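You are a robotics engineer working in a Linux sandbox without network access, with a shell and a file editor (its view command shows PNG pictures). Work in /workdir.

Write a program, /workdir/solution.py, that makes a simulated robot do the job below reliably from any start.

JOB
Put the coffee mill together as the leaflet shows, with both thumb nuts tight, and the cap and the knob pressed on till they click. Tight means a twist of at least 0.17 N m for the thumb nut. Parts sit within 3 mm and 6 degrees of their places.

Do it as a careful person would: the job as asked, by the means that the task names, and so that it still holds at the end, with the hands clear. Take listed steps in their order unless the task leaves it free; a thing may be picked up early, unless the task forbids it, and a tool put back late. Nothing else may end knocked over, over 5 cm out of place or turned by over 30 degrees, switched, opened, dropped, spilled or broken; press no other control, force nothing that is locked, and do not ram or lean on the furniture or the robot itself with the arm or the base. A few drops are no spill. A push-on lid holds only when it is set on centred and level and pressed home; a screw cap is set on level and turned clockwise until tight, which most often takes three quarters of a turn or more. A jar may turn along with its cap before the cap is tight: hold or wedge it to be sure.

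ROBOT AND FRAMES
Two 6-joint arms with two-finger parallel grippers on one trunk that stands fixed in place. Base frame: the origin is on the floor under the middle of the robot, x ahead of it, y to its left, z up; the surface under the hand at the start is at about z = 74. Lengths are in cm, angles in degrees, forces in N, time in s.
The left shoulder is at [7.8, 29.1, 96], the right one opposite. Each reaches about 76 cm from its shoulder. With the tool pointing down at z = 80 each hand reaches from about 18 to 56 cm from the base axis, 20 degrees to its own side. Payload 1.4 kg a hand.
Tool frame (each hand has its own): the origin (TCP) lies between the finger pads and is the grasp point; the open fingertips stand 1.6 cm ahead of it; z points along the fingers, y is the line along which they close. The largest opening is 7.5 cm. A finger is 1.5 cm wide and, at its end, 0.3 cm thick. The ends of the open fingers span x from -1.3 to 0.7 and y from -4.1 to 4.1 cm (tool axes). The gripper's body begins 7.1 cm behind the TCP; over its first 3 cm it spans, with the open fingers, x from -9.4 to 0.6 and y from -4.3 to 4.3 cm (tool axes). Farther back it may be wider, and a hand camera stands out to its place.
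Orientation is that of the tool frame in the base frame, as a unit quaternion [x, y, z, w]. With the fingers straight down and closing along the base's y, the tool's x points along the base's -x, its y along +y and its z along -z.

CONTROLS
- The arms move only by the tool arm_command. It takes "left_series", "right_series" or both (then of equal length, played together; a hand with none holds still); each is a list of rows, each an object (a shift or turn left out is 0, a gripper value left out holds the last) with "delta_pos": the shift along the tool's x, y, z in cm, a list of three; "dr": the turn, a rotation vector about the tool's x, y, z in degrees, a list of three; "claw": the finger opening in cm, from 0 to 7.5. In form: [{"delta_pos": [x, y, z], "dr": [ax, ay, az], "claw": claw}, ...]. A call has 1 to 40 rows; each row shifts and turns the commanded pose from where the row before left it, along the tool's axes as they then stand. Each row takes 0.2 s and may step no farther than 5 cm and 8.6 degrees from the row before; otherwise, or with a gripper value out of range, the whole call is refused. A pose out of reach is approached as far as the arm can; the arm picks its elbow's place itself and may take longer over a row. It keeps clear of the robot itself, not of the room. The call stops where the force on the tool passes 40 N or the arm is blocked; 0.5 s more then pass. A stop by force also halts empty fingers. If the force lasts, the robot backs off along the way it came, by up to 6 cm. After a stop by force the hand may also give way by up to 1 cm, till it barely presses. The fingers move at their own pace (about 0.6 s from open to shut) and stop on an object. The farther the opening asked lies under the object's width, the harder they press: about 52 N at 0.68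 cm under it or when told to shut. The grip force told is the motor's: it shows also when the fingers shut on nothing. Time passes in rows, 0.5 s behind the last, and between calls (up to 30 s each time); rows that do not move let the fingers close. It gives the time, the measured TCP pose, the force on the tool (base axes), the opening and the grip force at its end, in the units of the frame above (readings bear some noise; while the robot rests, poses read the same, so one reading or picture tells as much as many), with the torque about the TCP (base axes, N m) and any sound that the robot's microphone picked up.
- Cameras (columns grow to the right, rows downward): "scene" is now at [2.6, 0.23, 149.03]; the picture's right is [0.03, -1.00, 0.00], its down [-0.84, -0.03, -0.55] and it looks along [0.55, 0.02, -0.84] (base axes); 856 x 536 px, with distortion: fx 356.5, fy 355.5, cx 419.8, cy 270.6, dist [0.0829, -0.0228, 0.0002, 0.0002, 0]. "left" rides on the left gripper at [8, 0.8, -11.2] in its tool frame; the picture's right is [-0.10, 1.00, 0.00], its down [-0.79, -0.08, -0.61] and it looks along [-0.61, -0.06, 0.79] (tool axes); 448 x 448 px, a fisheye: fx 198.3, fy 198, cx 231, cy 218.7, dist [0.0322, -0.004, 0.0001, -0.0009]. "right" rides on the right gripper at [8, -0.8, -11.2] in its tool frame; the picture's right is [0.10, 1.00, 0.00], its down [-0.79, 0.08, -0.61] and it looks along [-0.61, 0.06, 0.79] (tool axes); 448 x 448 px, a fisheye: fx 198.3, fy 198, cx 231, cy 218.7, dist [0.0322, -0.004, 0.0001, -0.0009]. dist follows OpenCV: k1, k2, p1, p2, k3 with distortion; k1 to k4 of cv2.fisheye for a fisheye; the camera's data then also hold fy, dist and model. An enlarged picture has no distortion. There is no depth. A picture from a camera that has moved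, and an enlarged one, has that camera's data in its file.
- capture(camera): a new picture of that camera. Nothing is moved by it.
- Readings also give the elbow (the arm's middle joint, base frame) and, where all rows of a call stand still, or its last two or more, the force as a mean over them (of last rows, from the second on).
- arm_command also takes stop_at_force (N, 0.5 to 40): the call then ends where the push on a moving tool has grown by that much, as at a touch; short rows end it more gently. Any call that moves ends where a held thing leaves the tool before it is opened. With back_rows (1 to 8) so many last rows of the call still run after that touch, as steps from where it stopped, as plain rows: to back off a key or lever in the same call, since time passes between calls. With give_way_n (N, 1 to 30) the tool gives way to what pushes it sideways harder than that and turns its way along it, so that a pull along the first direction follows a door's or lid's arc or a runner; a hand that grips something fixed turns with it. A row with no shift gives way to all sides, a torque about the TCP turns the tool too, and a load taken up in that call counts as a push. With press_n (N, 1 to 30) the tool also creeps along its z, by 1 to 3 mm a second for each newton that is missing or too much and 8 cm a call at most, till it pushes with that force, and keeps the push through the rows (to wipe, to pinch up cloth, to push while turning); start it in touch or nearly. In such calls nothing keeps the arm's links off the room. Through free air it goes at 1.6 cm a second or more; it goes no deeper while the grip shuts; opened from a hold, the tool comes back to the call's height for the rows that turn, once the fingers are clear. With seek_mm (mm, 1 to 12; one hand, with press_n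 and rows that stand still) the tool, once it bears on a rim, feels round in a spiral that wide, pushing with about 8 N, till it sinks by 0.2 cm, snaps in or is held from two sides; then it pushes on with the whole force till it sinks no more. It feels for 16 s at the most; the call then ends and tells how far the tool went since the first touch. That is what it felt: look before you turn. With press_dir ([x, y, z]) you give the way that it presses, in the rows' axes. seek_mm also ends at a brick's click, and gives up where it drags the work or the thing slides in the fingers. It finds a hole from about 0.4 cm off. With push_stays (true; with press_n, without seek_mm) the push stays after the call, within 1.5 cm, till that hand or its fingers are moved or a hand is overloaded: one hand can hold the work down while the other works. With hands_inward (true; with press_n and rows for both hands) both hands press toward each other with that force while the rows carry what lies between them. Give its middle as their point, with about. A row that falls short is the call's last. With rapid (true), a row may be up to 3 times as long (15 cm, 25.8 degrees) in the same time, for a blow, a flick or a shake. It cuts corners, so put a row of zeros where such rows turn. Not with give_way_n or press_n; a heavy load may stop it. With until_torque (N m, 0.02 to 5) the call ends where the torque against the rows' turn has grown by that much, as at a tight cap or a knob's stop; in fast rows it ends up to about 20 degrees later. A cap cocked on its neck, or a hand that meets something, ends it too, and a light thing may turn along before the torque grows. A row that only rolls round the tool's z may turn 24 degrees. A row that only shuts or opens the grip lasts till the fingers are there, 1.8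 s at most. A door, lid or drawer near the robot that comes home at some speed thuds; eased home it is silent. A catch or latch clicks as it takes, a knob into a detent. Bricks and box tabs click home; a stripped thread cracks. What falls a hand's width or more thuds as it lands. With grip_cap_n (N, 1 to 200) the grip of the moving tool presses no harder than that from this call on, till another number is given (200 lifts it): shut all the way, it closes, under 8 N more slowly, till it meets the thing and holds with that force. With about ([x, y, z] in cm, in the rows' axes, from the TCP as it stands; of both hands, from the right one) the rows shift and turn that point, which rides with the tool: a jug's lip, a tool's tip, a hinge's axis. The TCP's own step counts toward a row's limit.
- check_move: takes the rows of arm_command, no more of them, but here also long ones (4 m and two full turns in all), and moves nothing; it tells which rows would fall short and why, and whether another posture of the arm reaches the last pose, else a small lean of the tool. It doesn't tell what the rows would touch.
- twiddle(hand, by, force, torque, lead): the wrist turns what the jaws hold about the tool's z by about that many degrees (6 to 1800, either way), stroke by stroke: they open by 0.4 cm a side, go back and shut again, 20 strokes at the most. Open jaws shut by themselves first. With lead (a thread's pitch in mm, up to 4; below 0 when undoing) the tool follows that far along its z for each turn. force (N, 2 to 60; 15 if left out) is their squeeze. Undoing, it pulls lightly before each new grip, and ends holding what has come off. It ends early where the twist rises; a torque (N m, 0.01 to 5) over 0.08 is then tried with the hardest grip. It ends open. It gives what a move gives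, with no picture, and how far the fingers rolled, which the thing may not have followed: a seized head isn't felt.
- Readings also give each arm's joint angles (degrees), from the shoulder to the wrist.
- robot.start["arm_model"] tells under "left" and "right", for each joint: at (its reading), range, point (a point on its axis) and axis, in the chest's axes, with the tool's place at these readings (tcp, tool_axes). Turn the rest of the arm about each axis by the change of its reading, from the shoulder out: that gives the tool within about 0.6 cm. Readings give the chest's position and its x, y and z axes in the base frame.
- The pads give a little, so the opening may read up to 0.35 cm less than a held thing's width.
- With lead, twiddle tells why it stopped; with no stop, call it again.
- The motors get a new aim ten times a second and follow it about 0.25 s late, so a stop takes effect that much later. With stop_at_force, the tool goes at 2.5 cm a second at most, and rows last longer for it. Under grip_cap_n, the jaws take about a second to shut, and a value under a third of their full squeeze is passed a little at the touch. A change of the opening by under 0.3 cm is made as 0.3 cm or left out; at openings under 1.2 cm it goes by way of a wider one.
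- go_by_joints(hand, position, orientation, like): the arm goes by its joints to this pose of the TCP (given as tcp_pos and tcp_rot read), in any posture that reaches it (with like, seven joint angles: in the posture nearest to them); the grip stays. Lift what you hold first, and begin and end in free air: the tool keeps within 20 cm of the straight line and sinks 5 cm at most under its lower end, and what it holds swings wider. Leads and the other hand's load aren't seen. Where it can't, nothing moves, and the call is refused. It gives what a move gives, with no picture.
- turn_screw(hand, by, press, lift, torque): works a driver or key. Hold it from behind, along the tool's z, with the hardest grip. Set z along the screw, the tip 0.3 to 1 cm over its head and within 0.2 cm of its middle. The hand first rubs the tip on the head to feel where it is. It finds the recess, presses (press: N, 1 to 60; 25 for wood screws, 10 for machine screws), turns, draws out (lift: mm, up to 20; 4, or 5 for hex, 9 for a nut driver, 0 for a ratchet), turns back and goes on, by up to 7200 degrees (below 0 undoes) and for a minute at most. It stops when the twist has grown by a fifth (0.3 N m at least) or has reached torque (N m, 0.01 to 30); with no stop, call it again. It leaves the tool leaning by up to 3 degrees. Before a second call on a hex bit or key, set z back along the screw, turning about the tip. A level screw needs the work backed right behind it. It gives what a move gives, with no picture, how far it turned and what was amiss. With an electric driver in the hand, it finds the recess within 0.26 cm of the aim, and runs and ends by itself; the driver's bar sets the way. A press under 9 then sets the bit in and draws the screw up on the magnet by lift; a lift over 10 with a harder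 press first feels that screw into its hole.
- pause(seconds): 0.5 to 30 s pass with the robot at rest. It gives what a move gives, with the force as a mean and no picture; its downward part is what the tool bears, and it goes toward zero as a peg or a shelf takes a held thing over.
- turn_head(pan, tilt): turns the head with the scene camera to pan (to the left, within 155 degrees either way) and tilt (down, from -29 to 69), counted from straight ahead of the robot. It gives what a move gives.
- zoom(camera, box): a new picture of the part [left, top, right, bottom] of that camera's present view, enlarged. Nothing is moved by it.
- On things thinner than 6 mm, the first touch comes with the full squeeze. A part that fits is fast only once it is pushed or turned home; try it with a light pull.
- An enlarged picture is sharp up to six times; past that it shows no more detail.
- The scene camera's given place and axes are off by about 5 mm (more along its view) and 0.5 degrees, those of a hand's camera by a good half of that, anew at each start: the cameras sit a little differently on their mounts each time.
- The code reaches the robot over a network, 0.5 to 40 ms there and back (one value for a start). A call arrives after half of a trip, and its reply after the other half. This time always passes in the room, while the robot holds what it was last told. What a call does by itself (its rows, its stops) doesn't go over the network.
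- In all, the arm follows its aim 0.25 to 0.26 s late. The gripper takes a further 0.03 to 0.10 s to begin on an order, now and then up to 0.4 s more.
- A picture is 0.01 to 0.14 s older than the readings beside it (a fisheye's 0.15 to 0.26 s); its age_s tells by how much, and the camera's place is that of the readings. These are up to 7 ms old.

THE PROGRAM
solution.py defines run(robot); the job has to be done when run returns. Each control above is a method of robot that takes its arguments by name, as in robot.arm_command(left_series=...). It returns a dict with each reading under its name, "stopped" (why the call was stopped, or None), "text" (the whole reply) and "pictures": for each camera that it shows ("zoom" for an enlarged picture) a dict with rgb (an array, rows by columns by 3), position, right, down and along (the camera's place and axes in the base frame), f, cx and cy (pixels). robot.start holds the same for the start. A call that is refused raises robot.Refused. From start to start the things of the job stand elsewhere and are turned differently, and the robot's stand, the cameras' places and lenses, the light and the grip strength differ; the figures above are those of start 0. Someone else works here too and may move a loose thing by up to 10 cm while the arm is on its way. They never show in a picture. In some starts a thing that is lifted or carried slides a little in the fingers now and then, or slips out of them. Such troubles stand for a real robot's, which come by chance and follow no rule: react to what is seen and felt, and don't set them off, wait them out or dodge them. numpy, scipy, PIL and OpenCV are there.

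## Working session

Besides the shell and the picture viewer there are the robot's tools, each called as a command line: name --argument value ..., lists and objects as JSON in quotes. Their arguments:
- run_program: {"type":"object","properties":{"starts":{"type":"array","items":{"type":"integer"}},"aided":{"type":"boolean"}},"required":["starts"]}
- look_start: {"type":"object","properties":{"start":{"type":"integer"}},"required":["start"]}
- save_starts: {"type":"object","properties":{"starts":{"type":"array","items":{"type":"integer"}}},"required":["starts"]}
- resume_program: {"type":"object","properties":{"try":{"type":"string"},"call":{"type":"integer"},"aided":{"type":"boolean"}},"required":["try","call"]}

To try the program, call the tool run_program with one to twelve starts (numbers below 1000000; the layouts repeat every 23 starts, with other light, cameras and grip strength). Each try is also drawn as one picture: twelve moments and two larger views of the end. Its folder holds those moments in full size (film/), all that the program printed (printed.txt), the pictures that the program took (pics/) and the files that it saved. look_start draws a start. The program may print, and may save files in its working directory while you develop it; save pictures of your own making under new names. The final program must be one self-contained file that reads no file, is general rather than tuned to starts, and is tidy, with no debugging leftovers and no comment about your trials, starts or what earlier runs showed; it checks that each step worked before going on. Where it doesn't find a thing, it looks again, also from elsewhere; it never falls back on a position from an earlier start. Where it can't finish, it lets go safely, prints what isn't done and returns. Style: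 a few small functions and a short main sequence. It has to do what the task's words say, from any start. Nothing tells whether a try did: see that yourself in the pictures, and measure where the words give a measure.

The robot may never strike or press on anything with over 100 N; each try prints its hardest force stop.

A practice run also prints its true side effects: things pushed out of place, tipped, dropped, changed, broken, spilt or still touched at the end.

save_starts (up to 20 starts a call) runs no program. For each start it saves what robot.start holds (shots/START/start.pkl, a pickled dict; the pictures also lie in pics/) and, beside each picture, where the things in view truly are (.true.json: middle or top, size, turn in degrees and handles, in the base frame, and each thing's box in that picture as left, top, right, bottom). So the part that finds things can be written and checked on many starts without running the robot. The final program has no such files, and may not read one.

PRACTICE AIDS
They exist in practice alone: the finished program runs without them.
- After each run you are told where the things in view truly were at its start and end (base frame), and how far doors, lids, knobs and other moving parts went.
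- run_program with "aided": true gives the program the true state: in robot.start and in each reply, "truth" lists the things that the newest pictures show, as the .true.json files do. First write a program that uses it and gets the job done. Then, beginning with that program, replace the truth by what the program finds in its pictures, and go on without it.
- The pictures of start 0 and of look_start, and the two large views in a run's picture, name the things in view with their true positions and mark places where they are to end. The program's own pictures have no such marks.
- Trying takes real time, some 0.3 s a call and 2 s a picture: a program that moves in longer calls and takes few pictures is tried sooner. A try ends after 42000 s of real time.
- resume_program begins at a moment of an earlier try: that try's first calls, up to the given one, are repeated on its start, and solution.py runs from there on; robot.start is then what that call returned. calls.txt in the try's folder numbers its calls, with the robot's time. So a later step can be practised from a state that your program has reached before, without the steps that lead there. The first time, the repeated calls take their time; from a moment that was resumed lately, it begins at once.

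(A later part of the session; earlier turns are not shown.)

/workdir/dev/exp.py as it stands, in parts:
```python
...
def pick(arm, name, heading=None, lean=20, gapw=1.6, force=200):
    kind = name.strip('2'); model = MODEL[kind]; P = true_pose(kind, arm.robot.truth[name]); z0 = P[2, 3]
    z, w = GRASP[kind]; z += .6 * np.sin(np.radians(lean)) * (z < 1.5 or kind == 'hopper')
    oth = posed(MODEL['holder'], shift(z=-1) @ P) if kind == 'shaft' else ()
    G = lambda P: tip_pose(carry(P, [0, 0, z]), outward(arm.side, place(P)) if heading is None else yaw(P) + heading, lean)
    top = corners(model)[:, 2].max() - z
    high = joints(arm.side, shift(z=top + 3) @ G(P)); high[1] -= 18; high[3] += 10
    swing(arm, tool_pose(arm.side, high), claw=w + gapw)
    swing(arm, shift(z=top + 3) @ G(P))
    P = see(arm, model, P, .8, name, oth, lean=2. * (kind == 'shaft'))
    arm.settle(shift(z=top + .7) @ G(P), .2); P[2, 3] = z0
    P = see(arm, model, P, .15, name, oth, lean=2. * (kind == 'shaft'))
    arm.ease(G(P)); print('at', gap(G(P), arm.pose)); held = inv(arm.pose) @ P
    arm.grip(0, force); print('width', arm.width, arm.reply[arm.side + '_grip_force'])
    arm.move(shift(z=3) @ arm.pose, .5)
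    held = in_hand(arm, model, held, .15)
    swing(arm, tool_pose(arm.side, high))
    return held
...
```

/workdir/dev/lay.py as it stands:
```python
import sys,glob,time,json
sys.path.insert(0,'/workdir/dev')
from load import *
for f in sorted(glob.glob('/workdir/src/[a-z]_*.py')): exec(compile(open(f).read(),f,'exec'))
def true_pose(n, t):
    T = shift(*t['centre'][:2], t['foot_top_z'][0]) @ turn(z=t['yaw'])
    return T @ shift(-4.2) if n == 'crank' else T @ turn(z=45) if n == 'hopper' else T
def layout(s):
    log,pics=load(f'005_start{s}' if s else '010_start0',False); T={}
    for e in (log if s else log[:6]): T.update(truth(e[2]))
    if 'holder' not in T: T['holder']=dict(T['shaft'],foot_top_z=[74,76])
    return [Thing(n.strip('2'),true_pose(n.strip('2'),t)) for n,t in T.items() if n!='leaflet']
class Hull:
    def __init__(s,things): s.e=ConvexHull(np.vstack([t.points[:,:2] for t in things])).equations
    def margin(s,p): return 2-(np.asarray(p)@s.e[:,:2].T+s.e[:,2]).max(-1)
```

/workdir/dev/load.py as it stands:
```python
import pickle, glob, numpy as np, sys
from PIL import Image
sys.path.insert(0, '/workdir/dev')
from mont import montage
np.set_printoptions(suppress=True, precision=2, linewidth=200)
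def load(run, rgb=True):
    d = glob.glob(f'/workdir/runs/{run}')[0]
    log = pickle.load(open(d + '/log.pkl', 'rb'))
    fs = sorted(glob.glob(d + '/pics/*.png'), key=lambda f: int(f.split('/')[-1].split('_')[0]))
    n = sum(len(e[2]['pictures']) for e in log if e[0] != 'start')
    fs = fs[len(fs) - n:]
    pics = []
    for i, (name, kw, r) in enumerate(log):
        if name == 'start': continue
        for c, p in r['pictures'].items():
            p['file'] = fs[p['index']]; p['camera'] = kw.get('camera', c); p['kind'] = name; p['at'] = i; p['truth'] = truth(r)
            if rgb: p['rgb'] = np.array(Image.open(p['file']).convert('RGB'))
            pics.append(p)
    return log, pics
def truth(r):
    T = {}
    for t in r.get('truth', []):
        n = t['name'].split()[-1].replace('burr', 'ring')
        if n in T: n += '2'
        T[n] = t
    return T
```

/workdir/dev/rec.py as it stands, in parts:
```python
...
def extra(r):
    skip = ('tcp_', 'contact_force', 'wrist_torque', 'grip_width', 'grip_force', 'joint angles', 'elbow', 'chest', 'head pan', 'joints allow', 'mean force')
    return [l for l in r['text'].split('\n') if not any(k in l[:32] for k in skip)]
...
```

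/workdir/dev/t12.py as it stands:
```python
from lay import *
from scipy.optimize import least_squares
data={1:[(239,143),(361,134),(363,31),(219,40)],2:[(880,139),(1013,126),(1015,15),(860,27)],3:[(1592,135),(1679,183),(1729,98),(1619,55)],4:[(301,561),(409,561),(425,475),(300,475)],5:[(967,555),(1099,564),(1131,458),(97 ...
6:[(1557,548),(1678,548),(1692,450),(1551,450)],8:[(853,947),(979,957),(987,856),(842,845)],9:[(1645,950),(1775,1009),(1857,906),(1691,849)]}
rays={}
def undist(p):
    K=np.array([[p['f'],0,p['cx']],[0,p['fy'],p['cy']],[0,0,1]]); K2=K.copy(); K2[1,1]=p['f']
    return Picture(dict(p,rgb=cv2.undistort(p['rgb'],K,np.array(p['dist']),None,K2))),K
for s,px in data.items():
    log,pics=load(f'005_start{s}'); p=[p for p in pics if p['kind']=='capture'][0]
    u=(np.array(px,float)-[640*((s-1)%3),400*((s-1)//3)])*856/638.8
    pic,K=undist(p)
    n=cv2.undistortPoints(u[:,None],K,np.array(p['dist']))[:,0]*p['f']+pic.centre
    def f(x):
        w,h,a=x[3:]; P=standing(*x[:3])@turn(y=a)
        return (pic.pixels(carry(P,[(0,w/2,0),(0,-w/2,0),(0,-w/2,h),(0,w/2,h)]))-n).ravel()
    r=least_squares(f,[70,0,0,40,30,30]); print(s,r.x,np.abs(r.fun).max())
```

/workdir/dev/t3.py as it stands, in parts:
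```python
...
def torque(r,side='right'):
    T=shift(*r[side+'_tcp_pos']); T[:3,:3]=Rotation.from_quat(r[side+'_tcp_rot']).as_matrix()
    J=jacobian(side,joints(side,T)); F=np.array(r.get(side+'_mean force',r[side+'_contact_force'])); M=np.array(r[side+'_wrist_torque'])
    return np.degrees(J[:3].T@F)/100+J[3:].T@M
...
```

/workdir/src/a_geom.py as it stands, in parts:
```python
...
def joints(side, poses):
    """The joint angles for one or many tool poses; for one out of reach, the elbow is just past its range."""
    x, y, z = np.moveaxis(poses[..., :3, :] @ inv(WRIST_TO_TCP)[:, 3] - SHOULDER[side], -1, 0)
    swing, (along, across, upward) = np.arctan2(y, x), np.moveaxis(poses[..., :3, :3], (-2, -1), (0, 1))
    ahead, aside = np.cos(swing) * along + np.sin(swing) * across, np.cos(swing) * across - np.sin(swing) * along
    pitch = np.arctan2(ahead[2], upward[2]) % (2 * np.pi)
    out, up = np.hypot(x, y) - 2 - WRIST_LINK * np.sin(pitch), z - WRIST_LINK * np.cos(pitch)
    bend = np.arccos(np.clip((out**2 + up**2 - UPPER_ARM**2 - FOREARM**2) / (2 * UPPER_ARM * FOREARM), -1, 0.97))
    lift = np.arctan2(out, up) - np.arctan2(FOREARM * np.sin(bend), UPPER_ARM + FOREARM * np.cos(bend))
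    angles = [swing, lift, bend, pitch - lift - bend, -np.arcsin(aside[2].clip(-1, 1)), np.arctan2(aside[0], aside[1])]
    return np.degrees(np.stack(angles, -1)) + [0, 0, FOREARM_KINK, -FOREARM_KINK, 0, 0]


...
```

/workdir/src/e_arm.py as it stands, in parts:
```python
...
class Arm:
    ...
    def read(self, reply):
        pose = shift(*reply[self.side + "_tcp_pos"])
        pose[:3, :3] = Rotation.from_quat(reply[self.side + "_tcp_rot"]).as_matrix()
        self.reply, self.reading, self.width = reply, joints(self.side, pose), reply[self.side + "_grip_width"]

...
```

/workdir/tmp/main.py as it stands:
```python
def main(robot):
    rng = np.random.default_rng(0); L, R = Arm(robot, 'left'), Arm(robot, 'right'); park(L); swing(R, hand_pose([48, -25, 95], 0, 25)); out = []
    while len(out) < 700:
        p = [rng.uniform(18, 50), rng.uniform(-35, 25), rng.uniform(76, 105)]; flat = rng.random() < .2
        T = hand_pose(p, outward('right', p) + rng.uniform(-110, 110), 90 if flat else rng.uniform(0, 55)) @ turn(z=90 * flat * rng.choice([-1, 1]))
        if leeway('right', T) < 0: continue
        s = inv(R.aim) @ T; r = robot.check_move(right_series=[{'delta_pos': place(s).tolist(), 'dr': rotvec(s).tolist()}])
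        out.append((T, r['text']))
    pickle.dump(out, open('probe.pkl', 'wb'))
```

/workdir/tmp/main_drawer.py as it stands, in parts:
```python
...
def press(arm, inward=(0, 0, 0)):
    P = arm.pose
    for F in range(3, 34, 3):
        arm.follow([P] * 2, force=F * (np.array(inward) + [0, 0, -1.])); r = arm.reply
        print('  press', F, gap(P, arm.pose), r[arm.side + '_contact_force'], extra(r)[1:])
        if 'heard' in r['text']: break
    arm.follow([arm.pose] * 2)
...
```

View /workdir/tmp/m.png

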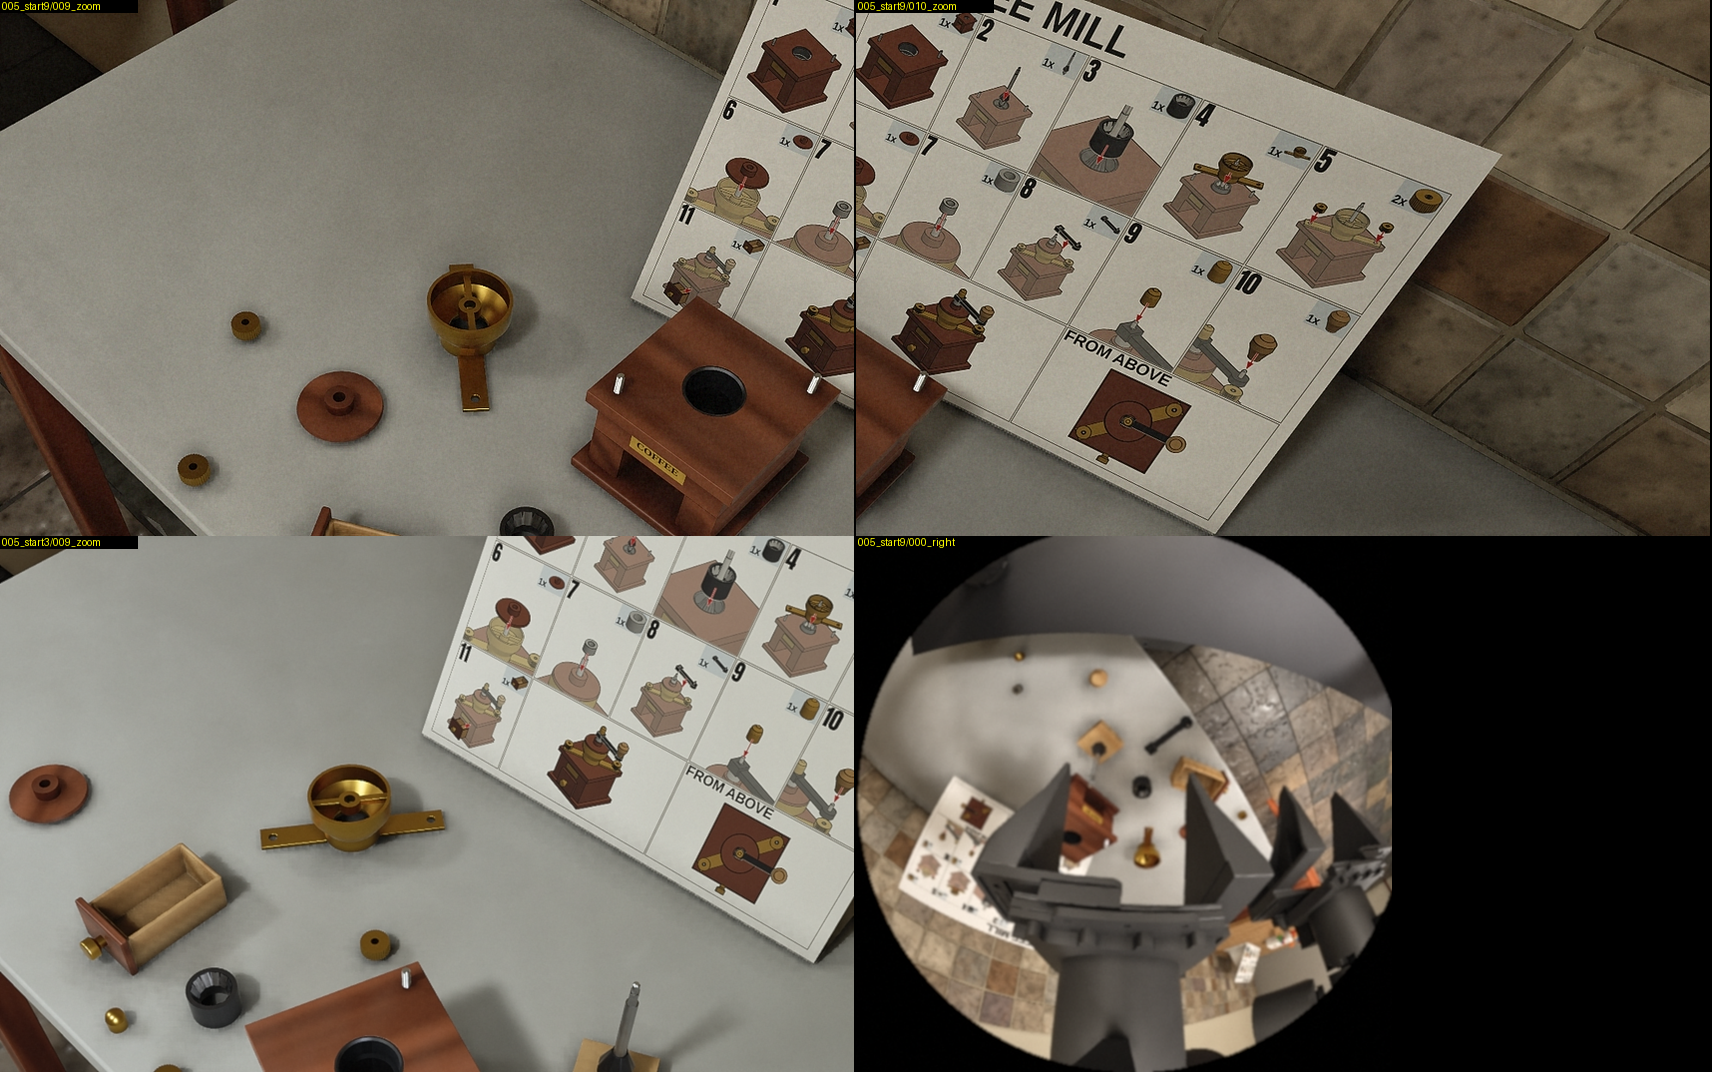

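```bash
cd /workdir/dev
OMP_NUM_THREADS=1 python - <<'E'
from lay import *
import collections
skip = ('tcp_', 'contact_force', 'wrist_torque', 'grip_width', 'grip_force', 'joint angles', 'elbow', 'chest', 'head pan', 'joints allow')
seen=collections.OrderedDict(); import re
for r in sorted(glob.glob('/workdir/runs/0[0-2]*_start0')):
    try: log=pickle.load(open(r+'/log.pkl','rb'))
    except: continue
    w=[e[2][s+'_grip_width'] for e in log for s in ('left','right') if s+'_grip_width' in e[2]]
    print(r[-10:],min(w),end='; ')
    for e in log:
        if e[0] in('check_move','zoom','capture','start'): continue
        for l in e[2].get('text','').split('\n'):
            if not any(k in l[:32] for k in skip): seen.setdefault(re.sub(r'[-\d.]+','#',l)[:60],(l[:230],e[2].get('stopped')))
print()
for k,v in seen.items(): print(v)
print({k:v for k,v in log[3][2].items() if k not in('text','truth')})
E
```

```text
006_start0 0.0; 007_start0 0.0; 008_start0 7.48; 009_start0 7.5; 010_start0 0.0; 011_start0 0.0; 012_start0 0.0; 013_start0 0.78; 014_start0 2.16; 015_start0 0.0; 016_start0 2.13; 017_start0 0.0; 018_start0 1.65; 019_start0 1.43; 020_start0 0.28; 021_start0 3.05; 022_start0 3.05; 023_start0 7.5; 
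('t: 7.6', None)
('left_mean force: [0.09, 1.34, 1.84]', None)
('right_mean force: [-0.2, -0.04, 0.25]', None)
('', None)
('right hand out of reach, approached as far as the arm can: row 39 (row 39: joint 4 at its end (1 is at the shoulder); short by 0.4 cm and 2.0 degrees)', None)
("stopped in row 7 (right hand): the force on the tool changed by as much as was asked; the commanded pose now lies on the row's line, as far along as the tool got", "stopped in row 7 (right hand): the force on the tool changed by as much as was asked; the commanded pose now lies on the row's line, as far along as the tool got")
('left hand out of reach, approached as far as the arm can: row 7 (row 7: joint 6 at its end (1 is at the shoulder); short by 0.3 cm and 3.0 degrees)', None)
('stopped in row 9 (left hand): the held thing left the tool; the commanded pose is now the measured one', 'stopped in row 9 (left hand): the held thing left the tool; the commanded pose is now the measured one')
('heard: snap', None)
('heard: pop', None)
{'stopped': None, 'every row is in reach': '', 'pictures': {}}
```

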